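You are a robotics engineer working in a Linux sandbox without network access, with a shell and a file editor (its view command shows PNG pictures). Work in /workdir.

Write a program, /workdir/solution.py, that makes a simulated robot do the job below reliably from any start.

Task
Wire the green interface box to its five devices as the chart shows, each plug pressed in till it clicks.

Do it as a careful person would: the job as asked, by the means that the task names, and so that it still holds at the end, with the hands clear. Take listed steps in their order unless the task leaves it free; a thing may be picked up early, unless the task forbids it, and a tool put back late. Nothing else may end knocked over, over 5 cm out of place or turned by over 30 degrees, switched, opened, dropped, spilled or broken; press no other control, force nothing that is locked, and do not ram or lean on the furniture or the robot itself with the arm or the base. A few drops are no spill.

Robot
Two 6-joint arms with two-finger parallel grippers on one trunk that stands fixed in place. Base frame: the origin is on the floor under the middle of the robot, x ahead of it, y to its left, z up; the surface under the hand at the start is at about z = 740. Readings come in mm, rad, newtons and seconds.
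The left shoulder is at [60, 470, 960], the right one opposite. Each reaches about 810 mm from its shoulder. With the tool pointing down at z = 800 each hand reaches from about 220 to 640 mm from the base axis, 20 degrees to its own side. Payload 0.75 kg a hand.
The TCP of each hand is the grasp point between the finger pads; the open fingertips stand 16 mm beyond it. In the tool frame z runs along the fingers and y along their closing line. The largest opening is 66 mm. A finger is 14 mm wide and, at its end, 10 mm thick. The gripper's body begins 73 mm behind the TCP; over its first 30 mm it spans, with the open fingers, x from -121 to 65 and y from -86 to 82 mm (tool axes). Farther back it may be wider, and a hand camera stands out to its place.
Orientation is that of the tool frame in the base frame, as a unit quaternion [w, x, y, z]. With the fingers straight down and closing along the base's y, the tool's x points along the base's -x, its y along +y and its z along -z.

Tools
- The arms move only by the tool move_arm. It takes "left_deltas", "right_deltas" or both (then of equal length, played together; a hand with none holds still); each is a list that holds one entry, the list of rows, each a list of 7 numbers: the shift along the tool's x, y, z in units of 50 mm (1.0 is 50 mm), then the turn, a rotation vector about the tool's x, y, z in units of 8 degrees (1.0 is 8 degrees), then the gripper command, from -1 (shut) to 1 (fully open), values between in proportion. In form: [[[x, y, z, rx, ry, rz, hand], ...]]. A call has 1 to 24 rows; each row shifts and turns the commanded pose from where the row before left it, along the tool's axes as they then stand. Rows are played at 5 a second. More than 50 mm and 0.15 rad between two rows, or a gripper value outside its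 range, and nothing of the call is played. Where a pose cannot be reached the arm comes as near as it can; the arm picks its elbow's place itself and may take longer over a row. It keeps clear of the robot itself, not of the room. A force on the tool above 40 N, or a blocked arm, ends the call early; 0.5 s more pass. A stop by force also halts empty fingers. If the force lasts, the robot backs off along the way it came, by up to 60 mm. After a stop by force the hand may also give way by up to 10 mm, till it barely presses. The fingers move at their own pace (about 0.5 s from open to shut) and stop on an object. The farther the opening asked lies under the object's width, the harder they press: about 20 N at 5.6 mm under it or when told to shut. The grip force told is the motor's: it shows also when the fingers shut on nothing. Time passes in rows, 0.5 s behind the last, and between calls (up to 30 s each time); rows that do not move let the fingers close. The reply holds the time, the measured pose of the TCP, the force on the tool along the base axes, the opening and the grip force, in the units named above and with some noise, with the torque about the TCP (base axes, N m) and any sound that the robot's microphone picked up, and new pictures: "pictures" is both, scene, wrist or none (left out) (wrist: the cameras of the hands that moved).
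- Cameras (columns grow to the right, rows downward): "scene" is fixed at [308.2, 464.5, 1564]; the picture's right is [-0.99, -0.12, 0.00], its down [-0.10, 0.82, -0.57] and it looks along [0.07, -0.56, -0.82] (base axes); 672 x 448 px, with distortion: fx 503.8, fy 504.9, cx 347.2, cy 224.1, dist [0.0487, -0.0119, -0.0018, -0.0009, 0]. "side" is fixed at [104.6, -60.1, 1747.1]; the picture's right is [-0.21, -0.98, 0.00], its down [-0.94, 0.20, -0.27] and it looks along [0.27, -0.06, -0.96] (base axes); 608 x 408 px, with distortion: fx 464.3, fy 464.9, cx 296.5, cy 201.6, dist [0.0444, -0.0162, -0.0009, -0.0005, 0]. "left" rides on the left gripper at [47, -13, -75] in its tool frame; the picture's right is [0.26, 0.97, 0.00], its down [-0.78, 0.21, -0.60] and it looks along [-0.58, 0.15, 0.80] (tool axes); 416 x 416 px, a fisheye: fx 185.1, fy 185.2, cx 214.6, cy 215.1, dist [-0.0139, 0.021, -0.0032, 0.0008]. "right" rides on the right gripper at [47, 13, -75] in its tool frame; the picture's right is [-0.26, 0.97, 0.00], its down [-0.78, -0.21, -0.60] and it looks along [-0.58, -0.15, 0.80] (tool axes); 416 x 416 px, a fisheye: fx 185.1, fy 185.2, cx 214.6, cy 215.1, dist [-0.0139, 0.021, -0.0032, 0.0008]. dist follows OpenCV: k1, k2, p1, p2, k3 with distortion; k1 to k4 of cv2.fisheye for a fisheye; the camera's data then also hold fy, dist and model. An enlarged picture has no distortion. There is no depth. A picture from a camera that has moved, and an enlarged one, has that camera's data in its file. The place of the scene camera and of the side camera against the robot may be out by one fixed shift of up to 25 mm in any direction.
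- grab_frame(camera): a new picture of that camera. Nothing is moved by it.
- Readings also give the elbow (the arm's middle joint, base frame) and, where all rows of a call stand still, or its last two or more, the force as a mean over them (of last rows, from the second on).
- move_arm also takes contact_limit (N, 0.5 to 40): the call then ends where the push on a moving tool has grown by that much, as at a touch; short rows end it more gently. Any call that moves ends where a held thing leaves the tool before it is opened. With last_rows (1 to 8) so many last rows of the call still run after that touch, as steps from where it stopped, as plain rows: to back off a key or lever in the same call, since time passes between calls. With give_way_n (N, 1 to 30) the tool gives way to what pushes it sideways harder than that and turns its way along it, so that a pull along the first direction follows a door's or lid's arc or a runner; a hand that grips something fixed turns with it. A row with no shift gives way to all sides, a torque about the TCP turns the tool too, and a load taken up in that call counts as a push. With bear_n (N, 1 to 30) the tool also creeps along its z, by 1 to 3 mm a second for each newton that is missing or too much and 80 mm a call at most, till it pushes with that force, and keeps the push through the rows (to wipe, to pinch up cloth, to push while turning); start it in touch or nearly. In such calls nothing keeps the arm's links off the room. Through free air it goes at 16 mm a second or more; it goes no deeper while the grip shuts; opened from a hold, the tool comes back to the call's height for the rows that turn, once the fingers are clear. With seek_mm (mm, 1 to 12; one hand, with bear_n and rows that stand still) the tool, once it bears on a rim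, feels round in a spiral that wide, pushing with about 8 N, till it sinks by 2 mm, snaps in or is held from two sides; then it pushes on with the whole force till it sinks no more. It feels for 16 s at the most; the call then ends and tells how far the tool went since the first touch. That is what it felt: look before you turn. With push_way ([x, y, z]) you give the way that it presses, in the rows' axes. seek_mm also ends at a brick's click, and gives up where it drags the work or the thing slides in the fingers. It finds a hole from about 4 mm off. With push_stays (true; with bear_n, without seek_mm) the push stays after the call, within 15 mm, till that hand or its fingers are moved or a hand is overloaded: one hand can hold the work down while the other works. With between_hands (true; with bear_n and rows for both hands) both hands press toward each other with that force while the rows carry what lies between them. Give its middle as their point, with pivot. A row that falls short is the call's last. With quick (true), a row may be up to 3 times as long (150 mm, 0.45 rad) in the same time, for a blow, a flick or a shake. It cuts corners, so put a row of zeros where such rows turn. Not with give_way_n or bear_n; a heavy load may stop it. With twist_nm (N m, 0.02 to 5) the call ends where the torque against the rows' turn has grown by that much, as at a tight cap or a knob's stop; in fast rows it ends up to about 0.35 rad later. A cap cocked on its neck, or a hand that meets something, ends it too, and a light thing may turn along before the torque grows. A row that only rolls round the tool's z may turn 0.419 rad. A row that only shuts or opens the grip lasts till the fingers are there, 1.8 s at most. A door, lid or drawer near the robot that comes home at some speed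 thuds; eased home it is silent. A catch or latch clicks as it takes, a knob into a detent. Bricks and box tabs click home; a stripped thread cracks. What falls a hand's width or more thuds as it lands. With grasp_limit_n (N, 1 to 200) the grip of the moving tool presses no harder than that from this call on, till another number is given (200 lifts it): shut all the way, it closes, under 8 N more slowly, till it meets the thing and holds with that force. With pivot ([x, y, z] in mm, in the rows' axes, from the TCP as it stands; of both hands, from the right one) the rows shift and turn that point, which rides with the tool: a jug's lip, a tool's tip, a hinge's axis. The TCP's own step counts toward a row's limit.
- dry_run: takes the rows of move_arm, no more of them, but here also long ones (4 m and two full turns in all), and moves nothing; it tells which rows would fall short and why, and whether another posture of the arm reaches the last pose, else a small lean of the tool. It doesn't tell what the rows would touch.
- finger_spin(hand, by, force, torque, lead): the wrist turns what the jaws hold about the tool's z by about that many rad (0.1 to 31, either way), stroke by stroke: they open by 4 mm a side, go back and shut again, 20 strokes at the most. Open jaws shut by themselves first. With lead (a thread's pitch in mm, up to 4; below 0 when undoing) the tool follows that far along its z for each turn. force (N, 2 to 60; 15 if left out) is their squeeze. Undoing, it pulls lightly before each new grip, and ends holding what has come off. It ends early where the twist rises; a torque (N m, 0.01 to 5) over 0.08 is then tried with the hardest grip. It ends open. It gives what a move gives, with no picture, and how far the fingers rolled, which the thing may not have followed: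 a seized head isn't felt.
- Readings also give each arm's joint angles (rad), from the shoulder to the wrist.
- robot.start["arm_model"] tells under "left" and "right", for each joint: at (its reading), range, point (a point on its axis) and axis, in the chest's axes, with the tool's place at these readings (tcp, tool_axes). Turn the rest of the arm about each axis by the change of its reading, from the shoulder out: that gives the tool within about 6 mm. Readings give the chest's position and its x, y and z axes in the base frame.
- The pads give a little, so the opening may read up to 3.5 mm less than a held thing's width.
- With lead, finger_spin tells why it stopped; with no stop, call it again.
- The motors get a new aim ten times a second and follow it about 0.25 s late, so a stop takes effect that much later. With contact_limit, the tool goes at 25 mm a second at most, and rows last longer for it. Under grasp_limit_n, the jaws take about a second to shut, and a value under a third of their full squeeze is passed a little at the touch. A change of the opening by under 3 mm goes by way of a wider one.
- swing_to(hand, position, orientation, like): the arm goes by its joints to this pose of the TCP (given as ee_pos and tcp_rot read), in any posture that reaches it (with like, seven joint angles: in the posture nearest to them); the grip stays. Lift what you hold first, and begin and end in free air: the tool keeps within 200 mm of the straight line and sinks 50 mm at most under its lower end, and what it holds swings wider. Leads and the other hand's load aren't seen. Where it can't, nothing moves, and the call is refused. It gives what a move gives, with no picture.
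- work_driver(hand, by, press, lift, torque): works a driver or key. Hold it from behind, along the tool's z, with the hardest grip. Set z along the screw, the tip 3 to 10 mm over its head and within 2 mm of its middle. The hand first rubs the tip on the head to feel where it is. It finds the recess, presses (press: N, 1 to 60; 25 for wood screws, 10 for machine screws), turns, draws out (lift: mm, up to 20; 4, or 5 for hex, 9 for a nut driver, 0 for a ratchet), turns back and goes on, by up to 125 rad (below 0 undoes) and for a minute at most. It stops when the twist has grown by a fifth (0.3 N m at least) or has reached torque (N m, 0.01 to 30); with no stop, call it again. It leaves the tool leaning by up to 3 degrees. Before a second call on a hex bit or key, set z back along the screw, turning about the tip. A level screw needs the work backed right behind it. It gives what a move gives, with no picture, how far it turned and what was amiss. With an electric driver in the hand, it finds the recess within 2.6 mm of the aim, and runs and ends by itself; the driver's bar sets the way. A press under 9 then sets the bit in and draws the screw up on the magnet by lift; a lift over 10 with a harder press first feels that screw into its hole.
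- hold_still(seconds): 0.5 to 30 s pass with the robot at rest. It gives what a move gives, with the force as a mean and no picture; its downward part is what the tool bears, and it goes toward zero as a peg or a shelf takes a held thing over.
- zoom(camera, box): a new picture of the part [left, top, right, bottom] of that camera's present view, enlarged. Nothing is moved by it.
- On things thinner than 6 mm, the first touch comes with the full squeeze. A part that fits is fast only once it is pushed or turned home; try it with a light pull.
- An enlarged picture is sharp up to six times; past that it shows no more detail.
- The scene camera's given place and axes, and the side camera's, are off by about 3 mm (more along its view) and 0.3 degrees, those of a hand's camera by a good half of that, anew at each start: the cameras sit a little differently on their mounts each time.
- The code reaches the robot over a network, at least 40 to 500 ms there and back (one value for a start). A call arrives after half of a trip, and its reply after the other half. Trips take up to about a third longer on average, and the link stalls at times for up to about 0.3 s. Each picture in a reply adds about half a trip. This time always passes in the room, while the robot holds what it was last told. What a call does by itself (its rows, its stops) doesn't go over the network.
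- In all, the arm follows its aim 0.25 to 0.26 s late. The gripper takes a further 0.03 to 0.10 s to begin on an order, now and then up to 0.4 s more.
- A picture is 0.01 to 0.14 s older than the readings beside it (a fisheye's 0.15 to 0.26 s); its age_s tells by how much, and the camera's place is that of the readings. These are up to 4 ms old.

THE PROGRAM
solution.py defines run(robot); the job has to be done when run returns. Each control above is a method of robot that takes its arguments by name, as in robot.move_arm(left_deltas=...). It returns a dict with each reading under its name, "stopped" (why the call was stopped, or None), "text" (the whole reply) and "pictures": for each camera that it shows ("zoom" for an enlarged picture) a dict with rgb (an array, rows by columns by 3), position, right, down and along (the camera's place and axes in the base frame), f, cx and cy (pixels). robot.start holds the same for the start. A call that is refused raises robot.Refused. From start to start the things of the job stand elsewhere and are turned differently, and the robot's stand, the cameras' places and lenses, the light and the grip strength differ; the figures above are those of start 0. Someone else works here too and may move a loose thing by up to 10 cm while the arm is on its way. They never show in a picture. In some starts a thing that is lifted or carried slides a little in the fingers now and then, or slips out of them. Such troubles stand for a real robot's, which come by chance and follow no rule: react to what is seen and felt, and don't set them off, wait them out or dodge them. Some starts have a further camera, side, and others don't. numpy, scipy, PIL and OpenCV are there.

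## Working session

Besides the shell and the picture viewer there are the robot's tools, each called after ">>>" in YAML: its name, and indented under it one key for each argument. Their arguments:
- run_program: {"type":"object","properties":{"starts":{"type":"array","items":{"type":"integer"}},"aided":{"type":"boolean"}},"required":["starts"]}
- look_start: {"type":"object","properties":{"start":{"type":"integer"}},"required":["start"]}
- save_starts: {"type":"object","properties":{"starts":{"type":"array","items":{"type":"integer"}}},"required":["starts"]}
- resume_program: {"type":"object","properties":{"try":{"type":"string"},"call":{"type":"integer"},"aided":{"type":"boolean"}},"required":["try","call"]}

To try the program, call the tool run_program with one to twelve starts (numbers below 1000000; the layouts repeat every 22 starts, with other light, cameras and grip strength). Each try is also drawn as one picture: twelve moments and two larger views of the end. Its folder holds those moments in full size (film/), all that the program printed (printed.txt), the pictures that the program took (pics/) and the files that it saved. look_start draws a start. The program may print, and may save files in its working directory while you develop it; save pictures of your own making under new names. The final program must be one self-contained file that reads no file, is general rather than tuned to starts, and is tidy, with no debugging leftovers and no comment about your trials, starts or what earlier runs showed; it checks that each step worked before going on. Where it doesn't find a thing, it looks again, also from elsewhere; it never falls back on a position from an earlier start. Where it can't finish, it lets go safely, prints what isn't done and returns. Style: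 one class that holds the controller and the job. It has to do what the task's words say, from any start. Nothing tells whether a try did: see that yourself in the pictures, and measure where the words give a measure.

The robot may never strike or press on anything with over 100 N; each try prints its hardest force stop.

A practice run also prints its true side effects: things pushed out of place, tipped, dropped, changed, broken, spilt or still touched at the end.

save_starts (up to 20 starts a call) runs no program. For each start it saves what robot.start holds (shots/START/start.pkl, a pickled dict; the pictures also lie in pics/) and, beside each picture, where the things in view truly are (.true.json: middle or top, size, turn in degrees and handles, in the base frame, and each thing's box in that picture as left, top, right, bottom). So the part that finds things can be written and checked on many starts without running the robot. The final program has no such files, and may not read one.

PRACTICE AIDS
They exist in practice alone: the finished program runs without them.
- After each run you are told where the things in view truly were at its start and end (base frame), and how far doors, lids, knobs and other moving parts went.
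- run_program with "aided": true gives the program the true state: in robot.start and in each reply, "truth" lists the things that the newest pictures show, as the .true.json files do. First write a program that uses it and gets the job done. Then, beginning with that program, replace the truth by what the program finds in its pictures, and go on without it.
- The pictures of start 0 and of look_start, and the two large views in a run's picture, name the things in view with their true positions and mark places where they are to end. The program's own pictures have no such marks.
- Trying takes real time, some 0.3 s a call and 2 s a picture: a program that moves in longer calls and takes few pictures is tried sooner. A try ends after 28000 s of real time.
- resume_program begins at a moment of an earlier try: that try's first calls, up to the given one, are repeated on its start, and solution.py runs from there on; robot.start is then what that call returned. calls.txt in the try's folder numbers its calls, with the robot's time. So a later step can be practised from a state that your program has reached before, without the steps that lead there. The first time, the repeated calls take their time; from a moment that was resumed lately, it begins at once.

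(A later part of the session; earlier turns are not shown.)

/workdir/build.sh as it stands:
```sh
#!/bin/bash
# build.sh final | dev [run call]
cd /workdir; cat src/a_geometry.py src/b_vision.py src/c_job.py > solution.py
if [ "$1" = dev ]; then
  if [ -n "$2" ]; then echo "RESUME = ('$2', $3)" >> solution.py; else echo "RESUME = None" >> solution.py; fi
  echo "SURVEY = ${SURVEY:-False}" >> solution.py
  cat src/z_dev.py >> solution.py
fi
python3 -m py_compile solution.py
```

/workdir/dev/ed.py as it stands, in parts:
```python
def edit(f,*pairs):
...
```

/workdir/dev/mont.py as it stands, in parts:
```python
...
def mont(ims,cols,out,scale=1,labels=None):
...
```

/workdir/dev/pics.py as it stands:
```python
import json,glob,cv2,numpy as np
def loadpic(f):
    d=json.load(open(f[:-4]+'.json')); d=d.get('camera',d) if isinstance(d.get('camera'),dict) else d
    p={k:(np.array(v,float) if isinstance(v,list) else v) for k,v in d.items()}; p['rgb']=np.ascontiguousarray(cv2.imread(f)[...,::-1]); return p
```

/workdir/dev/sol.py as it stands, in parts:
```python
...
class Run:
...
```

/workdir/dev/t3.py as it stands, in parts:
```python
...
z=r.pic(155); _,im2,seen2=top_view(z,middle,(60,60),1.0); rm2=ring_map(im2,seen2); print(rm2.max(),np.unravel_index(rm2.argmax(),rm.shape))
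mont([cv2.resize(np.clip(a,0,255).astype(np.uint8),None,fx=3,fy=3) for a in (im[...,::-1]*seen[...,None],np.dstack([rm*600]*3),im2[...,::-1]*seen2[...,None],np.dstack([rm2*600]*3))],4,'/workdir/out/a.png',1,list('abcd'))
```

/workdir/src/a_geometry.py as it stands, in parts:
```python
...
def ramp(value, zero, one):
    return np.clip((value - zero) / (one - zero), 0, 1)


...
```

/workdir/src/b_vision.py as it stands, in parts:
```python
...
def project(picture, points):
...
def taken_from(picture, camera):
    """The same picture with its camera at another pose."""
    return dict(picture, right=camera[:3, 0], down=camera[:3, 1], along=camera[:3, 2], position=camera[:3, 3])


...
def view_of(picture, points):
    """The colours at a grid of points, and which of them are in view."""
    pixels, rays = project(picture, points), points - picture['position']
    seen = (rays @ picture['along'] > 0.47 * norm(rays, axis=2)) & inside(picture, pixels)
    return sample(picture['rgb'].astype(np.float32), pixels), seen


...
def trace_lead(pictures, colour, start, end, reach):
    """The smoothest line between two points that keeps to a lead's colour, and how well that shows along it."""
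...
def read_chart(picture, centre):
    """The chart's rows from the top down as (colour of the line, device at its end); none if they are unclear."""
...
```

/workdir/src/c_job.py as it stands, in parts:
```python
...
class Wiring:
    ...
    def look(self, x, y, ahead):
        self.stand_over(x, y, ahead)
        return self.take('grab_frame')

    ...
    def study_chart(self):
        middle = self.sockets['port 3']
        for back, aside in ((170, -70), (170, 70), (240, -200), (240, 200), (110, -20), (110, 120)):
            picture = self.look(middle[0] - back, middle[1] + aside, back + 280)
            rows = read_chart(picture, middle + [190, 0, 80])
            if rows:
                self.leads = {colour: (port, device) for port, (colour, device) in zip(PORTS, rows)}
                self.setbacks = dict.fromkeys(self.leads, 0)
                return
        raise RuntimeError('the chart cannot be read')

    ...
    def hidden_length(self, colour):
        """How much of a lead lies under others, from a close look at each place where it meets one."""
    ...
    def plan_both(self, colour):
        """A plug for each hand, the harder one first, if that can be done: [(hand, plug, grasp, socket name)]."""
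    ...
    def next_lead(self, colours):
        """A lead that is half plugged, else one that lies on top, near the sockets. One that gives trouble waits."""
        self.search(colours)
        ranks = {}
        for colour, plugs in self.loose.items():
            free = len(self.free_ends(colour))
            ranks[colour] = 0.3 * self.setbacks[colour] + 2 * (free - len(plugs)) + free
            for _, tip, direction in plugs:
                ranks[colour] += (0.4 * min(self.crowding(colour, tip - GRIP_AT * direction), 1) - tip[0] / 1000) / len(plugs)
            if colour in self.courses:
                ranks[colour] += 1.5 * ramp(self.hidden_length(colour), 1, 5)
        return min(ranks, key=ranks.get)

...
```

>>> run_program:
  starts: [49,51,52,58,59,61,62,65]

```text
start 49: the program ran to its end; ended at 98 s after 88 calls; force stops 0; side effects: none; picture: runs/020_start49/film.png
truly, at the start (base frame, mm): yellow lead middle [331.0, -224.0, 744.0]; yellow plug middle [308.0, 34.0, 747.0], turned -175.0 degrees; yellow plug middle [359.0, -482.0, 747.0], turned 6.0 degrees; blue lead middle [394.0, -152.0, 743.0]; blue plug middle [393.0, 108.0, 747.0], turned -179.0 degrees; blue plug middle [393.0, -412.0, 747.0], turned 0.0 degrees; green lead middle [223.0, -223.0, 743.0]; green plug middle [211.0, 36.0, 747.0], turned -178.0 degrees; green plug middle [235.0, -482.0, 747.0], turned 4.0 degrees; red lead middle [391.0, -57.0, 745.0]; red plug middle [314.0, 184.0, 747.0], turned 20.0 degrees; red plug middle [370.0, -300.0, 747.0], turned 152.0 degrees; black lead middle [325.0, -6.0, 746.0]; black plug middle [379.0, 247.0, 747.0], turned 175.0 degrees; black plug middle [281.0, -259.0, 747.0], turned -1.0 degrees; wiring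 chart middle [739.0, -70.0, 873.0], turned -97.0 degrees
truly, at the end (base frame, mm): yellow lead middle [331.0, -224.0, 744.0]; yellow plug middle [308.0, 34.0, 747.0], turned -175.0 degrees; yellow plug middle [359.0, -482.0, 747.0], turned 6.0 degrees; blue lead middle [394.0, -152.0, 743.0]; blue plug middle [393.0, 108.0, 747.0], turned -179.0 degrees; blue plug middle [393.0, -412.0, 747.0], turned 0.0 degrees; green lead middle [223.0, -223.0, 743.0]; green plug middle [211.0, 36.0, 747.0], turned -178.0 degrees; green plug middle [235.0, -482.0, 747.0], turned 4.0 degrees; red lead middle [391.0, -57.0, 745.0]; red plug middle [314.0, 184.0, 747.0], turned 20.0 degrees; red plug middle [370.0, -300.0, 747.0], turned 152.0 degrees; black lead middle [325.0, -6.0, 746.0]; black plug middle [379.0, 247.0, 747.0], turned 175.0 degrees; black plug middle [281.0, -259.0, 747.0], turned -1.0 degrees; thumb nut middle [309.0, 515.0, 749.0], turned -90.0 degrees
0 plugged; setbacks 0 real 130s

start 51: the program ran to its end; ended at 72 s after 64 calls; force stops 0; side effects: none; picture: runs/020_start51/film.png
truly, at the start (base frame, mm): yellow lead middle [354.0, 60.0, 743.0]; yellow plug middle [332.0, 318.0, 747.0], turned 165.0 degrees; yellow plug middle [381.0, -199.0, 747.0], turned 4.0 degrees; blue lead middle [439.0, -99.0, 743.0]; blue plug middle [450.0, 161.0, 747.0], turned -2.0 degrees; blue plug middle [419.0, -357.0, 747.0], turned -10.0 degrees; green lead middle [270.0, 5.0, 743.0]; green plug middle [272.0, 265.0, 747.0], turned 179.0 degrees; green plug middle [269.0, -254.0, 747.0], turned 1.0 degrees; red lead middle [402.0, -55.0, 744.0]; red plug middle [366.0, 199.0, 747.0], turned -158.0 degrees; red plug middle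 [379.0, -311.0, 747.0], turned -12.0 degrees; black lead middle [372.0, 84.0, 745.0]; black plug middle [404.0, 341.0, 747.0], turned 180.0 degrees; black plug middle [322.0, -170.0, 747.0], turned -9.0 degrees; wiring chart middle [779.0, -77.0, 873.0], turned -96.0 degrees
truly, at the end (base frame, mm): yellow lead middle [354.0, 60.0, 743.0]; yellow plug middle [332.0, 318.0, 747.0], turned 165.0 degrees; yellow plug middle [381.0, -199.0, 747.0], turned 4.0 degrees; blue lead middle [439.0, -99.0, 743.0]; blue plug middle [450.0, 161.0, 747.0], turned -2.0 degrees; blue plug middle [419.0, -357.0, 747.0], turned -10.0 degrees; green lead middle [270.0, 5.0, 743.0]; green plug middle [272.0, 265.0, 747.0], turned 179.0 degrees; green plug middle [269.0, -254.0, 747.0], turned 1.0 degrees; red lead middle [402.0, -55.0, 744.0]; red plug middle [366.0, 199.0, 747.0], turned -158.0 degrees; red plug middle [379.0, -311.0, 747.0], turned -12.0 degrees; black lead middle [372.0, 84.0, 745.0]; black plug middle [404.0, 341.0, 747.0], turned 180.0 degrees; black plug middle [322.0, -170.0, 747.0], turned -9.0 degrees; red scrap tray middle [344.0, -640.0, 754.0], turned -90.0 degrees
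0 plugged; setbacks 0 real 101s

start 52: the program ran to its end; ended at 93 s after 72 calls; force stops 0; side effects: none; picture: runs/020_start52/film.png
truly, at the start (base frame, mm): yellow lead middle [373.0, -73.0, 751.0]; yellow plug middle [352.0, 182.0, 747.0], turned -9.0 degrees; yellow plug middle [437.0, -324.0, 747.0], turned -165.0 degrees; blue lead middle [444.0, 24.0, 743.0]; blue plug middle [443.0, 284.0, 747.0], turned 2.0 degrees; blue plug middle [446.0, -235.0, 747.0], turned 2.0 degrees; green lead middle [275.0, 30.0, 743.0]; green plug middle [278.0, 290.0, 747.0], turned 179.0 degrees; green plug middle [272.0, -229.0, 747.0], turned 1.0 degrees; red lead middle [390.0, 29.0, 743.0]; red plug middle [384.0, 288.0, 747.0], turned -177.0 degrees; red plug middle [386.0, -231.0, 747.0], turned 1.0 degrees; black lead middle [341.0, -6.0, 743.0]; black plug middle [339.0, 254.0, 747.0], turned 180.0 degrees; black plug middle [345.0, -265.0, 747.0], turned 1.0 degrees
truly, at the end (base frame, mm): yellow lead middle [373.0, -73.0, 751.0]; yellow plug middle [352.0, 182.0, 747.0], turned -9.0 degrees; yellow plug middle [437.0, -324.0, 747.0], turned -165.0 degrees; blue lead middle [444.0, 24.0, 743.0]; blue plug middle [443.0, 284.0, 747.0], turned 2.0 degrees; blue plug middle [446.0, -235.0, 747.0], turned 2.0 degrees; green lead middle [275.0, 30.0, 743.0]; green plug middle [278.0, 290.0, 747.0], turned 179.0 degrees; green plug middle [272.0, -229.0, 747.0], turned 1.0 degrees; red lead middle [390.0, 29.0, 743.0]; red plug middle [384.0, 288.0, 747.0], turned -177.0 degrees; red plug middle [386.0, -231.0, 747.0], turned 1.0 degrees; black lead middle [341.0, -6.0, 743.0]; black plug middle [339.0, 254.0, 747.0],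 turned 180.0 degrees; black plug middle [345.0, -265.0, 747.0], turned 1.0 degrees; red scrap tray middle [344.0, -590.0, 754.0], turned -90.0 degrees
0 plugged; setbacks 0 real 109s

start 58: the program ran to its end; ended at 82 s after 67 calls; force stops 0; side effects: none; picture: runs/020_start58/film.png
truly, at the start (base frame, mm): yellow lead middle [365.0, 24.0, 743.0]; yellow plug middle [367.0, 284.0, 747.0], turned 179.0 degrees; yellow plug middle [365.0, -235.0, 747.0], turned 2.0 degrees; blue lead middle [419.0, -39.0, 748.0]; blue plug middle [296.0, 175.0, 753.0], turned 48.0 degrees; blue plug middle [444.0, -292.0, 747.0], turned 178.0 degrees; green lead middle [282.0, -6.0, 744.0]; green plug middle [293.0, 253.0, 747.0], turned 179.0 degrees; green plug middle [301.0, -262.0, 747.0], turned 15.0 degrees; red lead middle [433.0, 107.0, 743.0]; red plug middle [445.0, 365.0, 747.0], turned 180.0 degrees; red plug middle [423.0, -151.0, 747.0], turned 5.0 degrees; black lead middle [325.0, 82.0, 744.0]; black plug middle [311.0, 340.0, 747.0], turned -180.0 degrees; black plug middle [320.0, -176.0, 747.0], turned -6.0 degrees; wiring chart middle [721.0, 94.0, 873.0], turned -90.0 degrees
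truly, at the end (base frame, mm): yellow lead middle [365.0, 24.0, 743.0]; yellow plug middle [367.0, 284.0, 747.0], turned 179.0 degrees; yellow plug middle [365.0, -235.0, 747.0], turned 2.0 degrees; blue lead middle [419.0, -39.0, 748.0]; blue plug middle [296.0, 175.0, 753.0], turned 48.0 degrees; blue plug middle [444.0, -292.0, 747.0], turned 178.0 degrees; green lead middle [282.0, -6.0, 744.0]; green plug middle [293.0, 253.0, 747.0], turned 179.0 degrees; green plug middle [301.0, -262.0, 747.0], turned 15.0 degrees; red lead middle [433.0, 107.0, 743.0]; red plug middle [445.0, 365.0, 747.0], turned 180.0 degrees; red plug middle [423.0, -151.0, 747.0], turned 5.0 degrees; black lead middle [325.0, 82.0, 744.0]; black plug middle [311.0, 340.0, 747.0], turned -180.0 degrees; black plug middle [320.0, -176.0, 747.0], turned -6.0 degrees; red scrap tray middle [344.0, -590.0, 754.0], turned -90.0 degrees
0 plugged; setbacks 0 real 103s

start 59: the program ran to its end; ended at 75 s after 50 calls; force stops 0; side effects: none; picture: runs/020_start59/film.png
truly, at the start (base frame, mm): yellow lead middle [364.0, 1.0, 743.0]; yellow plug middle [359.0, 261.0, 747.0], turned -179.0 degrees; yellow plug middle [370.0, -258.0, 747.0], turned 3.0 degrees; blue lead middle [444.0, -66.0, 743.0]; blue plug middle [441.0, 194.0, 747.0], turned 2.0 degrees; blue plug middle [448.0, -325.0, 747.0], turned 2.0 degrees; green lead middle [325.0, -193.0, 743.0]; green plug middle [261.0, 57.0, 747.0], turned 8.0 degrees; green plug middle [379.0, -444.0, 747.0], turned 9.0 degrees; red lead middle [397.0, -74.0, 743.0]; red plug middle [391.0, 185.0, 747.0], turned 10.0 degrees; red plug middle [404.0, -334.0, 747.0], turned 2.0 degrees; black lead middle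 [303.0, -37.0, 745.0]; black plug middle [267.0, 217.0, 747.0], turned -160.0 degrees; black plug middle [309.0, -295.0, 747.0], turned 5.0 degrees
truly, at the end (base frame, mm): yellow lead middle [364.0, 1.0, 743.0]; yellow plug middle [359.0, 261.0, 747.0], turned -179.0 degrees; yellow plug middle [370.0, -258.0, 747.0], turned 3.0 degrees; blue lead middle [444.0, -66.0, 743.0]; blue plug middle [441.0, 194.0, 747.0], turned 2.0 degrees; blue plug middle [448.0, -325.0, 747.0], turned 2.0 degrees; green lead middle [325.0, -193.0, 743.0]; green plug middle [261.0, 57.0, 747.0], turned 8.0 degrees; green plug middle [379.0, -444.0, 747.0], turned 9.0 degrees; red lead middle [397.0, -74.0, 743.0]; red plug middle [391.0, 185.0, 747.0], turned 10.0 degrees; red plug middle [404.0, -334.0, 747.0], turned 2.0 degrees; black lead middle [303.0, -37.0, 745.0]; black plug middle [267.0, 217.0, 747.0], turned -160.0 degrees; black plug middle [309.0, -295.0, 747.0], turned 5.0 degrees; thumb nut middle [359.0, 565.0, 749.0], turned -90.0 degrees
0 plugged; setbacks 0 real 88s

start 61: the program ran to its end; ended at 75 s after 52 calls; force stops 0; side effects: none; picture: runs/020_start61/film.png
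truly, at the start (base frame, mm): yellow lead middle [394.0, -128.0, 743.0]; yellow plug middle [376.0, 131.0, 747.0], turned -175.0 degrees; yellow plug middle [416.0, -387.0, 747.0], turned 7.0 degrees; blue lead middle [447.0, -7.0, 743.0]; blue plug middle [444.0, 252.0, 747.0], turned 2.0 degrees; blue plug middle [449.0, -267.0, 747.0], turned 3.0 degrees; green lead middle [303.0, 56.0, 743.0]; green plug middle [329.0, 314.0, 747.0], turned 175.0 degrees; green plug middle [275.0, -203.0, 747.0], turned 5.0 degrees; red lead middle [410.0, 31.0, 743.0]; red plug middle [404.0, 290.0, 747.0], turned 179.0 degrees; red plug middle [425.0, -228.0, 747.0], turned 6.0 degrees; black lead middle [304.0, 68.0, 744.0]; black plug middle [276.0, 325.0, 747.0], turned -175.0 degrees; black plug middle [336.0, -188.0, 747.0], turned 7.0 degrees
truly, at the end (base frame, mm): yellow lead middle [394.0, -128.0, 743.0]; yellow plug middle [376.0, 131.0, 747.0], turned -175.0 degrees; yellow plug middle [416.0, -387.0, 747.0], turned 7.0 degrees; blue lead middle [447.0, -7.0, 743.0]; blue plug middle [444.0, 252.0, 747.0], turned 2.0 degrees; blue plug middle [449.0, -267.0, 747.0], turned 3.0 degrees; green lead middle [303.0, 56.0, 743.0]; green plug middle [329.0, 314.0, 747.0], turned 175.0 degrees; green plug middle [275.0, -203.0, 747.0], turned 5.0 degrees; red lead middle [410.0, 31.0, 743.0]; red plug middle [404.0, 290.0, 747.0], turned 179.0 degrees; red plug middle [425.0, -228.0, 747.0], turned 6.0 degrees; black lead middle [304.0, 68.0, 744.0]; black plug middle [276.0, 325.0, 747.0], turned -175.0 degrees; black plug middle [336.0, -188.0, 747.0], turned 7.0 degrees; red scrap tray middle [344.0, -640.0, 754.0], turned -90.0 degrees
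0 plugged; setbacks 0 real 96s

start 62: the program ran to its end; ended at 98 s after 74 calls; force stops 0; side effects: none; picture: runs/020_start62/film.png
truly, at the start (base frame, mm): yellow lead middle [372.0, -112.0, 743.0]; yellow plug middle [378.0, 148.0, 747.0], turned 180.0 degrees; yellow plug middle [369.0, -372.0, 747.0], turned 1.0 degrees; blue lead middle [454.0, 16.0, 743.0]; blue plug middle [455.0, 276.0, 747.0], turned 1.0 degrees; blue plug middle [453.0, -243.0, 747.0], turned 1.0 degrees; green lead middle [291.0, -64.0, 743.0]; green plug middle [290.0, 196.0, 747.0], turned 180.0 degrees; green plug middle [292.0, -323.0, 747.0], turned 2.0 degrees; red lead middle [406.0, 16.0, 744.0]; red plug middle [397.0, 275.0, 753.0], turned 138.0 degrees; red plug middle [420.0, -243.0, 747.0], turned 3.0 degrees; black lead middle [366.0, 91.0, 743.0]; black plug middle [410.0, 346.0, 748.0], turned 158.0 degrees; black plug middle [336.0, -167.0, 747.0], turned -9.0 degrees
truly, at the end (base frame, mm): yellow lead middle [372.0, -112.0, 743.0]; yellow plug middle [378.0, 148.0, 747.0], turned 180.0 degrees; yellow plug middle [369.0, -372.0, 747.0], turned 1.0 degrees; blue lead middle [454.0, 16.0, 743.0]; blue plug middle [455.0, 276.0, 747.0], turned 1.0 degrees; blue plug middle [453.0, -243.0, 747.0], turned 1.0 degrees; green lead middle [291.0, -64.0, 743.0]; green plug middle [290.0, 196.0, 747.0], turned 180.0 degrees; green plug middle [292.0, -323.0, 747.0], turned 2.0 degrees; red lead middle [406.0, 16.0, 744.0]; red plug middle [397.0, 275.0, 753.0], turned 138.0 degrees; red plug middle [420.0, -243.0, 747.0], turned 3.0 degrees; black lead middle [366.0, 91.0, 743.0]; black plug middle [410.0, 346.0, 748.0], turned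 158.0 degrees; black plug middle [336.0, -167.0, 747.0], turned -9.0 degrees; red scrap tray middle [344.0, -590.0, 754.0], turned -90.0 degrees
0 plugged; setbacks 0 real 118s

start 65: the program ran to its end; ended at 123 s after 75 calls; force stops 0; side effects: none; picture: runs/020_start65/film.png
truly, at the start (base frame, mm): yellow lead middle [388.0, -90.0, 744.0]; yellow plug middle [403.0, 168.0, 747.0], turned 173.0 degrees; yellow plug middle [385.0, -350.0, 747.0], turned 0.0 degrees; blue lead middle [427.0, -133.0, 746.0]; blue plug middle [385.0, 122.0, 748.0], turned 12.0 degrees; blue plug middle [439.0, -392.0, 747.0], turned -177.0 degrees; green lead middle [291.0, 64.0, 743.0]; green plug middle [300.0, 323.0, 747.0], turned 178.0 degrees; green plug middle [282.0, -196.0, 747.0], turned 0.0 degrees; red lead middle [415.0, 44.0, 743.0]; red plug middle [436.0, 303.0, 747.0], turned 174.0 degrees; red plug middle [395.0, -214.0, 747.0], turned -4.0 degrees; black lead middle [361.0, 17.0, 743.0]; black plug middle [389.0, 275.0, 747.0], turned 174.0 degrees; black plug middle [341.0, -243.0, 747.0], turned -5.0 degrees
truly, at the end (base frame, mm): yellow lead middle [388.0, -90.0, 744.0]; yellow plug middle [403.0, 168.0, 747.0], turned 173.0 degrees; yellow plug middle [385.0, -350.0, 747.0], turned 0.0 degrees; blue lead middle [427.0, -133.0, 746.0]; blue plug middle [385.0, 122.0, 748.0], turned 12.0 degrees; blue plug middle [439.0, -392.0, 747.0], turned -177.0 degrees; green lead middle [291.0, 64.0, 743.0]; green plug middle [300.0, 323.0, 747.0], turned 178.0 degrees; green plug middle [282.0, -196.0, 747.0], turned 0.0 degrees; red lead middle [415.0, 44.0, 743.0]; red plug middle [436.0, 303.0, 747.0], turned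 174.0 degrees; red plug middle [395.0, -214.0, 747.0], turned -4.0 degrees; black lead middle [361.0, 17.0, 743.0]; black plug middle [389.0, 275.0, 747.0], turned 174.0 degrees; black plug middle [341.0, -243.0, 747.0], turned -5.0 degrees; red scrap tray middle [344.0, -640.0, 754.0], turned -90.0 degrees
0 plugged; setbacks 0 real 127s
```

```bash
cd /workdir/dev; python3 s.py 020 | paste - - ; grep -h -c read_chart ../runs/020*/dev.txt | tr '\n' ' '; cat > tr.py <<'E'
from sol import *; import sys
ims=[];lab=[]
for k in sys.argv[1:]:
    r=Run(k.replace('_','_start'))
    for l in r.log:
        if l[0]=='trace' and len(l[5])==1:
            p=taken_from(loadpic(r.files[l[1]]),l[5][0][1]); im=p['rgb'][...,::-1].copy()
            P,e=trace_lead([p],l[2],*l[3])
            for u,v in zip(project(p,P),e): cv2.circle(im,(int(u[0]),int(u[1])),1,(255,255,255) if v>.6 else (255,0,255),-1)
            ims.append(cv2.resize(im[100:316],None,fx=.62,fy=.62,interpolation=cv2.INTER_AREA)); lab.append(f'{k[-2:]} {l[2][:3]} {1.5*ramp(e[5:-5],.6,.2).sum():.0f}')
mont(ims,7,'/workdir/out/a.png',1,lab)
E
python3 tr.py 020_49 020_51 020_52 020_58 020_59 020_61 020_62 020_65
```

```text
== 020_start49	34 red4 yel5 blu8 black
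== 020_start51	31 yel5 bla15 blue
== 020_start52	31 red13 bla26 blue
== 020_start58	36 red7 yel7 bla8 gre19 blue
== 020_start59	31 gre7 blue
== 020_start61	36 gre5 yellow
== 020_start62	49 bla12 blue
== 020_start65	36 red7 yel11 black
2 1 1 2 1 2 5 2 
```

View /workdir/out/a.png

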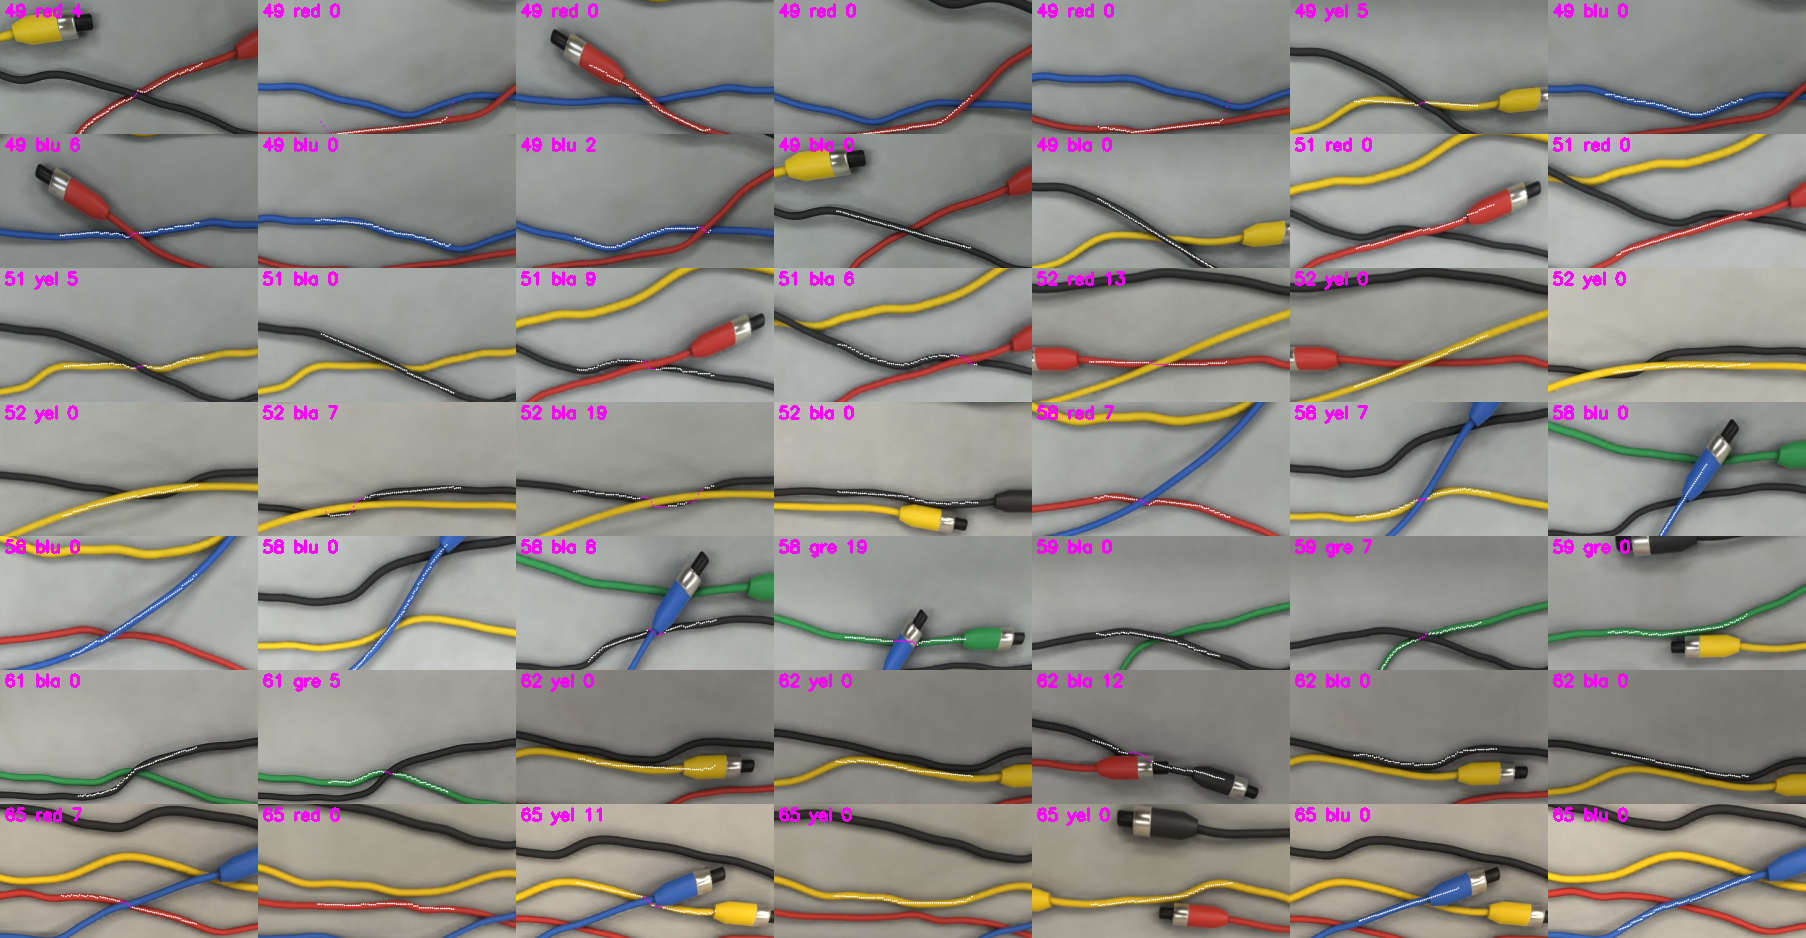

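```bash
cd /workdir/dev; cat > ch.py <<'E'
from sol import *; import sys
ims=[];lab=[]
for d in sorted(sum((glob.glob(f'/workdir/runs/{a}*') for a in sys.argv[1:]),[])):
    r=Run(d.split('/')[-1])
    for l in r.log:
        if l[0]=='read_chart':
            p=taken_from(loadpic(r.files[l[1]]),l[4]); c=l[2][0]; res=read_chart(p,c)
            print(d[-2:],len(res),end='; ')
            if not res:
                slant = np.array([np.sin(0.4), 0, np.cos(0.4)])
                P = c + np.arange(200, -200, -1.5)[:, None, None] * slant + np.outer(np.arange(420, -420, -1.5), [0, 1, 0])
                im,seen=view_of(p,P); ims.append((im*(.4+.6*seen[...,None]))[...,::-1].astype(np.uint8).copy()); lab.append(d[-2:])
if ims: mont(ims[:9],3,'/workdir/out/a.png',1,lab)
E
python3 ch.py 020
```

```text
49 0; 49 5; 51 5; 52 5; 58 0; 58 5; 59 5; 61 0; 61 5; 62 0; 62 0; 62 0; 62 0; 62 5; 65 0; 65 5; 
```

View /workdir/out/a.png

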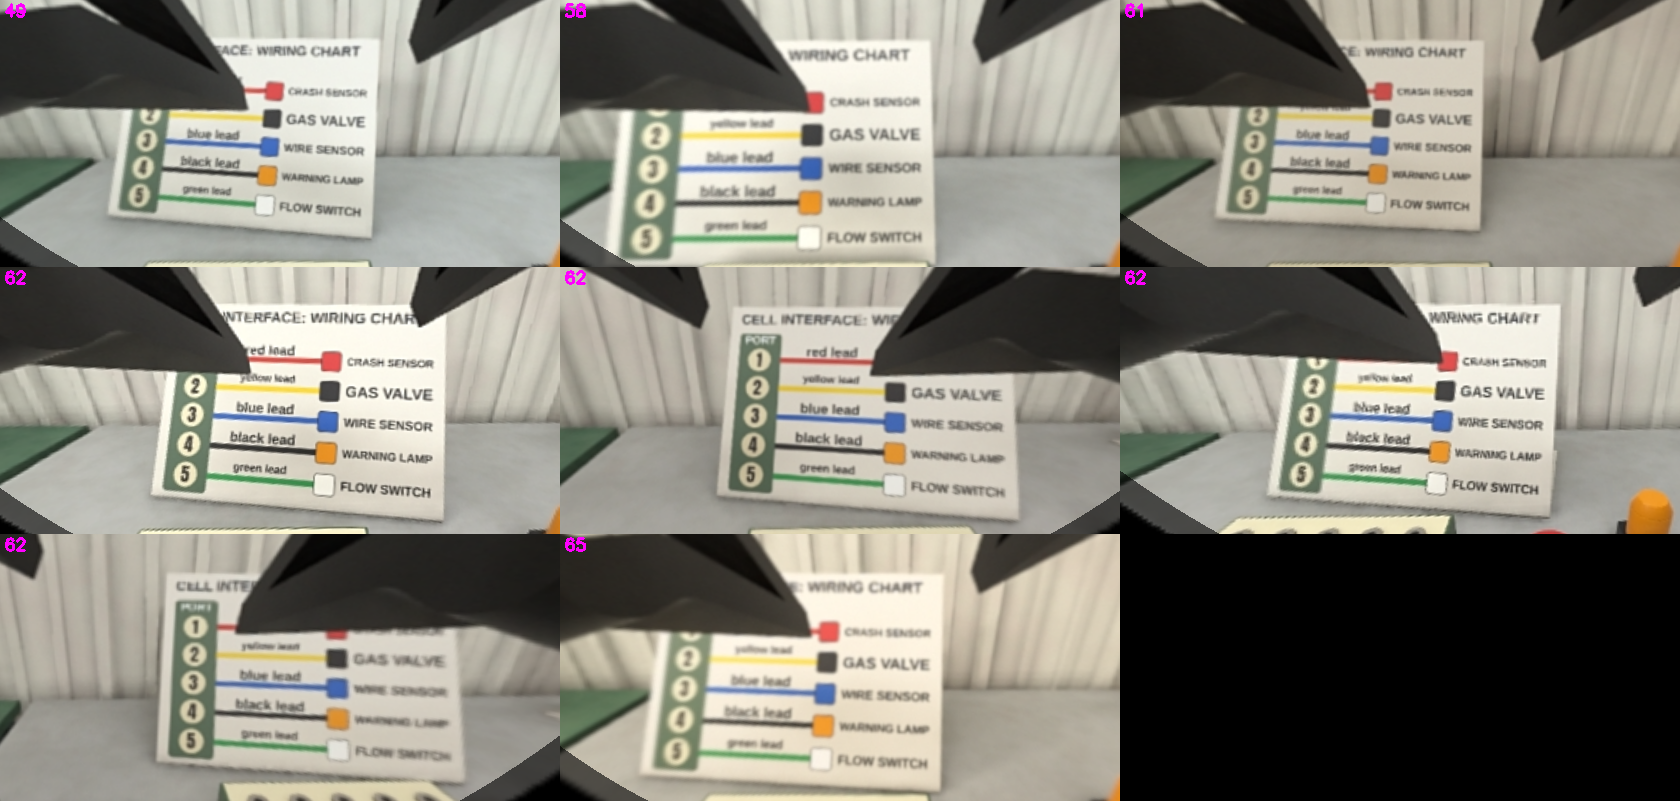

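```bash
cd /workdir/dev; python3 - <<'E'
from ed import edit
edit('b_vision.py',"np.arange(200, -200, -1.5)[:, None, None]","np.arange(180, -240, -1.5)[:, None, None]")
edit('c_job.py',
'''        for back, aside in ((170, -70), (170, 70), (240, -200), (240, 200), (110, -20), (110, 120)):
            picture = self.look(middle[0] - back, middle[1] + aside, back + 280)
''','''        for (back, ahead), aside in product(((200, 750), (130, 500), (260, 1200)), (-40, 110, -190)):
            picture = self.look(middle[0] - back, middle[1] + aside, ahead)
''',
"1.5 * ramp(self.hidden_length(colour), 1, 5)","1.8 * ramp(self.hidden_length(colour), 0.5, 3) + 0.6 * (not self.plan_both(colour))")
E
cd ..; ./build.sh dev
```

```text
(no output)
```

>>> run_program:
  starts: [49,51,52,58,62,65,44,53]

```text
start 49: the program ran to its end; ended at 1072 s after 873 calls; force stops 0; side effects: none; picture: runs/021_start49/film.png
truly, at the start (base frame, mm): yellow lead middle [331.0, -224.0, 744.0]; yellow plug middle [308.0, 34.0, 747.0], turned -175.0 degrees; yellow plug middle [359.0, -482.0, 747.0], turned 6.0 degrees; blue lead middle [394.0, -152.0, 743.0]; blue plug middle [393.0, 108.0, 747.0], turned -179.0 degrees; blue plug middle [393.0, -412.0, 747.0], turned 0.0 degrees; green lead middle [223.0, -223.0, 743.0]; green plug middle [211.0, 36.0, 747.0], turned -178.0 degrees; green plug middle [235.0, -482.0, 747.0], turned 4.0 degrees; red lead middle [391.0, -57.0, 745.0]; red plug middle [314.0, 184.0, 747.0], turned 20.0 degrees; red plug middle [370.0, -300.0, 747.0], turned 152.0 degrees; black lead middle [325.0, -6.0, 746.0]; black plug middle [379.0, 247.0, 747.0], turned 175.0 degrees; black plug middle [281.0, -259.0, 747.0], turned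 -1.0 degrees; wiring chart middle [739.0, -70.0, 873.0], turned -97.0 degrees
truly, at the end (base frame, mm): yellow lead middle [505.0, 76.0, 928.0]; yellow plug middle [493.0, 242.0, 819.0], turned -6.0 degrees; yellow plug middle [503.0, -86.0, 814.0], turned -172.0 degrees; blue lead middle [495.0, 15.0, 928.0]; blue plug middle [494.0, 155.0, 804.0], turned 7.0 degrees; blue plug middle [503.0, -130.0, 814.0], turned 172.0 degrees; green lead middle [500.0, -82.0, 931.0]; green plug middle [493.0, 68.0, 809.0], turned -4.0 degrees; green plug middle [503.0, -218.0, 814.0], turned -174.0 degrees; red lead middle [499.0, -200.0, 923.0]; red plug middle [503.0, -41.0, 814.0], turned 1.0 degrees; red plug middle [494.0, -355.0, 805.0], turned 146.0 degrees; black lead middle [536.0, -314.0, 905.0]; black plug middle [504.0, -174.0, 814.0], turned 51.0 degrees; black plug middle [484.0, -465.0, 791.0], turned 167.0 degrees; pivot cap middle [384.0, 515.0, 748.0], turned -90.0 degrees
10 plugged; setbacks 0 real 1644s

start 51: the program ran to its end; ended at 848 s after 666 calls; force stops 0; side effects: none; picture: runs/021_start51/film.png
truly, at the start (base frame, mm): yellow lead middle [354.0, 60.0, 743.0]; yellow plug middle [332.0, 318.0, 747.0], turned 165.0 degrees; yellow plug middle [381.0, -199.0, 747.0], turned 4.0 degrees; blue lead middle [439.0, -99.0, 743.0]; blue plug middle [450.0, 161.0, 747.0], turned -2.0 degrees; blue plug middle [419.0, -357.0, 747.0], turned -10.0 degrees; green lead middle [270.0, 5.0, 743.0]; green plug middle [272.0, 265.0, 747.0], turned 179.0 degrees; green plug middle [269.0, -254.0, 747.0], turned 1.0 degrees; red lead middle [402.0, -55.0, 744.0]; red plug middle [366.0, 199.0, 747.0], turned -158.0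 degrees; red plug middle [379.0, -311.0, 747.0], turned -12.0 degrees; black lead middle [372.0, 84.0, 745.0]; black plug middle [404.0, 341.0, 747.0], turned 180.0 degrees; black plug middle [322.0, -170.0, 747.0], turned -9.0 degrees; wiring chart middle [779.0, -77.0, 873.0], turned -96.0 degrees
truly, at the end (base frame, mm): yellow lead middle [548.0, 176.0, 927.0]; yellow plug middle [543.0, 342.0, 819.0], turned 21.0 degrees; yellow plug middle [554.0, 14.0, 814.0], turned -172.0 degrees; blue lead middle [564.0, 116.0, 927.0]; blue plug middle [543.0, 255.0, 804.0], turned 5.0 degrees; blue plug middle [554.0, -30.0, 814.0], turned -161.0 degrees; green lead middle [567.0, 27.0, 929.0]; green plug middle [543.0, 168.0, 809.0], turned 5.0 degrees; green plug middle [553.0, -118.0, 814.0], turned 179.0 degrees; red lead middle [568.0, -100.0, 920.0]; red plug middle [553.0, 58.0, 814.0], turned -20.0 degrees; red plug middle [544.0, -255.0, 806.0], turned -176.0 degrees; black lead middle [568.0, -214.0, 915.0]; black plug middle [554.0, -74.0, 814.0], turned 75.0 degrees; black plug middle [534.0, -365.0, 791.0], turned 169.0 degrees; red scrap tray middle [344.0, -640.0, 754.0], turned -90.0 degrees
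10 plugged; setbacks 0 real 1357s

start 52: the program ran to its end; ended at 924 s after 680 calls; force stops 0; side effects: none; picture: runs/021_start52/film.png
truly, at the start (base frame, mm): yellow lead middle [373.0, -73.0, 751.0]; yellow plug middle [352.0, 182.0, 747.0], turned -9.0 degrees; yellow plug middle [437.0, -324.0, 747.0], turned -165.0 degrees; blue lead middle [444.0, 24.0, 743.0]; blue plug middle [443.0, 284.0, 747.0], turned 2.0 degrees; blue plug middle [446.0, -235.0, 747.0], turned 2.0 degrees; green lead middle [275.0, 30.0, 743.0]; green plug middle [278.0, 290.0, 747.0], turned 179.0 degrees; green plug middle [272.0, -229.0, 747.0], turned 1.0 degrees; red lead middle [390.0, 29.0, 743.0]; red plug middle [384.0, 288.0, 747.0], turned -177.0 degrees; red plug middle [386.0, -231.0, 747.0], turned 1.0 degrees; black lead middle [341.0, -6.0, 743.0]; black plug middle [339.0, 254.0, 747.0], turned 180.0 degrees; black plug middle [345.0, -265.0, 747.0], turned 1.0 degrees
truly, at the end (base frame, mm): yellow lead middle [547.0, 226.0, 924.0]; yellow plug middle [543.0, 392.0, 819.0], turned 120.0 degrees; yellow plug middle [554.0, 64.0, 814.0], turned 104.0 degrees; blue lead middle [563.0, 165.0, 927.0]; blue plug middle [543.0, 305.0, 804.0], turned 8.0 degrees; blue plug middle [553.0, 20.0, 814.0], turned -177.0 degrees; green lead middle [559.0, 76.0, 931.0]; green plug middle [543.0, 218.0, 809.0], turned -11.0 degrees; green plug middle [553.0, -68.0, 814.0], turned -166.0 degrees; red lead middle [546.0, -66.0, 920.0]; red plug middle [554.0, 108.0, 814.0], turned -12.0 degrees; red plug middle [543.0, -205.0, 806.0], turned -175.0 degrees; black lead middle [551.0, -147.0, 913.0]; black plug middle [554.0, -23.0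, 814.0], turned -18.0 degrees; black plug middle [535.0, -315.0, 792.0], turned 176.0 degrees; red scrap tray middle [344.0, -590.0, 754.0], turned -90.0 degrees
10 plugged; setbacks 1 real 1404s

start 58: the program ran to its end; ended at 858 s after 626 calls; force stops 0; side effects: none; picture: runs/021_start58/film.png
truly, at the start (base frame, mm): yellow lead middle [365.0, 24.0, 743.0]; yellow plug middle [367.0, 284.0, 747.0], turned 179.0 degrees; yellow plug middle [365.0, -235.0, 747.0], turned 2.0 degrees; blue lead middle [419.0, -39.0, 748.0]; blue plug middle [296.0, 175.0, 753.0], turned 48.0 degrees; blue plug middle [444.0, -292.0, 747.0], turned 178.0 degrees; green lead middle [282.0, -6.0, 744.0]; green plug middle [293.0, 253.0, 747.0], turned 179.0 degrees; green plug middle [301.0, -262.0, 747.0], turned 15.0 degrees; red lead middle [433.0, 107.0, 743.0]; red plug middle [445.0, 365.0, 747.0], turned 180.0 degrees; red plug middle [423.0, -151.0, 747.0], turned 5.0 degrees; black lead middle [325.0, 82.0, 744.0]; black plug middle [311.0, 340.0, 747.0], turned -180.0 degrees; black plug middle [320.0, -176.0, 747.0], turned -6.0 degrees; wiring chart middle [721.0, 94.0, 873.0], turned -90.0 degrees
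truly, at the end (base frame, mm): yellow lead middle [544.0, 227.0, 927.0]; yellow plug middle [544.0, 392.0, 819.0], turned 25.0 degrees; yellow plug middle [553.0, 64.0, 814.0], turned -162.0 degrees; blue lead middle [551.0, 163.0, 928.0]; blue plug middle [543.0, 305.0, 805.0], turned 118.0 degrees; blue plug middle [553.0, 20.0, 814.0], turned 97.0 degrees; green lead middle [540.0, 75.0, 931.0]; green plug middle [543.0, 219.0, 809.0], turned -11.0 degrees; green plug middle [553.0, -68.0, 814.0], turned -162.0 degrees; red lead middle [548.0, -49.0, 924.0]; red plug middle [553.0, 109.0, 814.0], turned -10.0 degrees; red plug middle [544.0, -205.0, 805.0], turned 170.0 degrees; black lead middle [541.0, -172.0, 922.0]; black plug middle [553.0, -23.0, 814.0], turned -20.0 degrees; black plug middle [534.0, -315.0, 791.0], turned 176.0 degrees; red scrap tray middle [344.0, -590.0, 754.0], turned -90.0 degrees
10 plugged; setbacks 1 real 1354s

start 62: the program ran to its end; ended at 919 s after 670 calls; force stops 0; side effects: none; picture: runs/021_start62/film.png
truly, at the start (base frame, mm): yellow lead middle [372.0, -112.0, 743.0]; yellow plug middle [378.0, 148.0, 747.0], turned 180.0 degrees; yellow plug middle [369.0, -372.0, 747.0], turned 1.0 degrees; blue lead middle [454.0, 16.0, 743.0]; blue plug middle [455.0, 276.0, 747.0], turned 1.0 degrees; blue plug middle [453.0, -243.0, 747.0], turned 1.0 degrees; green lead middle [291.0, -64.0, 743.0]; green plug middle [290.0, 196.0, 747.0], turned 180.0 degrees; green plug middle [292.0, -323.0, 747.0], turned 2.0 degrees; red lead middle [406.0, 16.0, 744.0]; red plug middle [397.0, 275.0, 753.0], turned 138.0 degrees; red plug middle [420.0, -243.0, 747.0], turned 3.0 degrees; black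 lead middle [366.0, 91.0, 743.0]; black plug middle [410.0, 346.0, 748.0], turned 158.0 degrees; black plug middle [336.0, -167.0, 747.0], turned -9.0 degrees
truly, at the end (base frame, mm): yellow lead middle [549.0, 226.0, 926.0]; yellow plug middle [543.0, 392.0, 819.0], turned 35.0 degrees; yellow plug middle [553.0, 63.0, 814.0], turned -167.0 degrees; blue lead middle [557.0, 165.0, 928.0]; blue plug middle [544.0, 305.0, 804.0], turned 14.0 degrees; blue plug middle [554.0, 20.0, 814.0], turned -168.0 degrees; green lead middle [557.0, 75.0, 931.0]; green plug middle [544.0, 218.0, 809.0], turned 1.0 degrees; green plug middle [554.0, -68.0, 814.0], turned 174.0 degrees; red lead middle [554.0, -50.0, 924.0]; red plug middle [554.0, 108.0, 814.0], turned -10.0 degrees; red plug middle [544.0, -205.0, 805.0], turned -174.0 degrees; black lead middle [544.0, -173.0, 921.0]; black plug middle [554.0, -23.0, 814.0], turned -24.0 degrees; black plug middle [534.0, -315.0, 791.0], turned 177.0 degrees; red scrap tray middle [344.0, -590.0, 754.0], turned -90.0 degrees
10 plugged; setbacks 0 real 1398s

start 65: the program ran to its end; ended at 1201 s after 695 calls; force stops 0; side effects: none; picture: runs/021_start65/film.png
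truly, at the start (base frame, mm): yellow lead middle [388.0, -90.0, 744.0]; yellow plug middle [403.0, 168.0, 747.0], turned 173.0 degrees; yellow plug middle [385.0, -350.0, 747.0], turned 0.0 degrees; blue lead middle [427.0, -133.0, 746.0]; blue plug middle [385.0, 122.0, 748.0], turned 12.0 degrees; blue plug middle [439.0, -392.0, 747.0], turned -177.0 degrees; green lead middle [291.0, 64.0, 743.0]; green plug middle [300.0, 323.0, 747.0], turned 178.0 degrees; green plug middle [282.0, -196.0, 747.0], turned 0.0 degrees; red lead middle [415.0, 44.0, 743.0]; red plug middle [436.0, 303.0, 747.0], turned 174.0 degrees; red plug middle [395.0, -214.0, 747.0], turned -4.0 degrees; black lead middle [361.0, 17.0, 743.0]; black plug middle [389.0, 275.0, 747.0], turned 174.0 degrees; black plug middle [341.0, -243.0, 747.0], turned -5.0 degrees
truly, at the end (base frame, mm): yellow lead middle [549.0, 176.0, 927.0]; yellow plug middle [544.0, 342.0, 819.0], turned 7.0 degrees; yellow plug middle [554.0, 14.0, 814.0], turned -167.0 degrees; blue lead middle [550.0, 111.0, 928.0]; blue plug middle [543.0, 255.0, 805.0], turned 49.0 degrees; blue plug middle [554.0, -30.0, 814.0], turned 144.0 degrees; green lead middle [554.0, 25.0, 932.0]; green plug middle [545.0, 168.0, 810.0], turned -4.0 degrees; green plug middle [553.0, -118.0, 814.0], turned -178.0 degrees; red lead middle [547.0, -100.0, 924.0]; red plug middle [553.0, 58.0, 814.0], turned -13.0 degrees; red plug middle [544.0, -255.0, 805.0], turned -176.0 degrees; black lead middle [547.0, -223.0, 922.0]; black plug middle [554.0, -74.0, 814.0], turned -43.0 degrees; black plug middle [534.0, -365.0, 791.0], turned 167.0 degrees; thumb nut middle [359.0, 615.0, 749.0], turned -90.0 degrees
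10 plugged; setbacks 0 real 1609s

start 44: the program ran to its end; ended at 1302 s after 1025 calls; force stops 0; side effects: none; picture: runs/021_start44/film.png
truly, at the start (base frame, mm): yellow lead middle [369.0, -136.0, 743.0]; yellow plug middle [369.0, 124.0, 747.0], turned 180.0 degrees; yellow plug middle [369.0, -396.0, 747.0], turned 1.0 degrees; blue lead middle [447.0, -140.0, 743.0]; blue plug middle [447.0, 120.0, 747.0], turned 2.0 degrees; blue plug middle [447.0, -400.0, 747.0], turned 2.0 degrees; green lead middle [346.0, -37.0, 743.0]; green plug middle [345.0, 223.0, 747.0], turned 180.0 degrees; green plug middle [347.0, -296.0, 747.0], turned 9.0 degrees; red lead middle [405.0, -50.0, 743.0]; red plug middle [423.0, 208.0, 747.0], turned 169.0 degrees; red plug middle [386.0, -309.0, 747.0], turned -4.0 degrees; black lead middle [310.0, -152.0, 743.0]; black plug middle [331.0, 107.0, 747.0], turned 176.0 degrees; black plug middle [292.0, -411.0, 747.0], turned -4.0 degrees
truly, at the end (base frame, mm): yellow lead middle [548.0, 77.0, 927.0]; yellow plug middle [543.0, 242.0, 820.0], turned 7.0 degrees; yellow plug middle [554.0, -86.0, 814.0], turned 176.0 degrees; blue lead middle [566.0, 16.0, 927.0]; blue plug middle [544.0, 155.0, 804.0], turned -3.0 degrees; blue plug middle [554.0, -130.0, 814.0], turned -168.0 degrees; green lead middle [563.0, -82.0, 926.0]; green plug middle [544.0, 68.0, 809.0], turned -8.0 degrees; green plug middle [554.0, -219.0, 815.0], turned 163.0 degrees; red lead middle [564.0, -203.0, 922.0]; red plug middle [554.0, -42.0, 814.0], turned -19.0 degrees; red plug middle [544.0, -355.0, 805.0], turned 163.0 degrees; black lead middle [515.0, -280.0, 796.0]; black plug middle [490.0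, -40.0, 748.0], turned 0.0 degrees; black plug middle [534.0, -466.0, 791.0], turned -141.0 degrees; thumb nut middle [359.0, 515.0, 749.0], turned -90.0 degrees
9 plugged; setbacks 10 real 1851s

start 53: the program ran to its end; ended at 1006 s after 781 calls; force stops 0; side effects: none; picture: runs/021_start53/film.png
truly, at the start (base frame, mm): yellow lead middle [321.0, -137.0, 743.0]; yellow plug middle [350.0, 118.0, 747.0], turned 156.0 degrees; yellow plug middle [319.0, -397.0, 747.0], turned 173.0 degrees; blue lead middle [397.0, -140.0, 743.0]; blue plug middle [397.0, 120.0, 747.0], turned 2.0 degrees; blue plug middle [397.0, -400.0, 747.0], turned 2.0 degrees; green lead middle [222.0, -121.0, 743.0]; green plug middle [208.0, 138.0, 747.0], turned -177.0 degrees; green plug middle [236.0, -380.0, 747.0], turned 5.0 degrees; red lead middle [356.0, -206.0, 744.0]; red plug middle [352.0, 54.0, 748.0], turned -177.0 degrees; red plug middle [365.0, -466.0, 748.0], turned 2.0 degrees; black lead middle [327.0, -58.0, 746.0]; black plug middle [298.0, 199.0, 748.0], turned -177.0 degrees; black plug middle [339.0, -315.0, 748.0], turned -14.0 degrees; wiring chart middle [696.0, -88.0, 873.0], turned -83.0 degrees
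truly, at the end (base frame, mm): yellow lead middle [502.0, 76.0, 926.0]; yellow plug middle [494.0, 242.0, 819.0], turned 15.0 degrees; yellow plug middle [503.0, -86.0, 814.0], turned -176.0 degrees; blue lead middle [510.0, 15.0, 927.0]; blue plug middle [494.0, 155.0, 804.0], turned 12.0 degrees; blue plug middle [503.0, -130.0, 814.0], turned 169.0 degrees; green lead middle [511.0, -87.0, 931.0]; green plug middle [494.0, 68.0, 809.0], turned -12.0 degrees; green plug middle [503.0, -218.0, 814.0], turned 175.0 degrees; red lead middle [498.0, -199.0, 924.0]; red plug middle [504.0, -42.0, 814.0], turned -27.0 degrees; red plug middle [494.0, -355.0, 805.0], turned 162.0 degrees; black lead middle [520.0, -317.0, 915.0]; black plug middle [503.0, -174.0, 815.0], turned -30.0 degrees; black plug middle [484.0, -465.0, 791.0], turned -130.0 degrees; thumb nut middle [309.0, 515.0, 749.0], turned -90.0 degrees
10 plugged; setbacks 1 real 1554s
```

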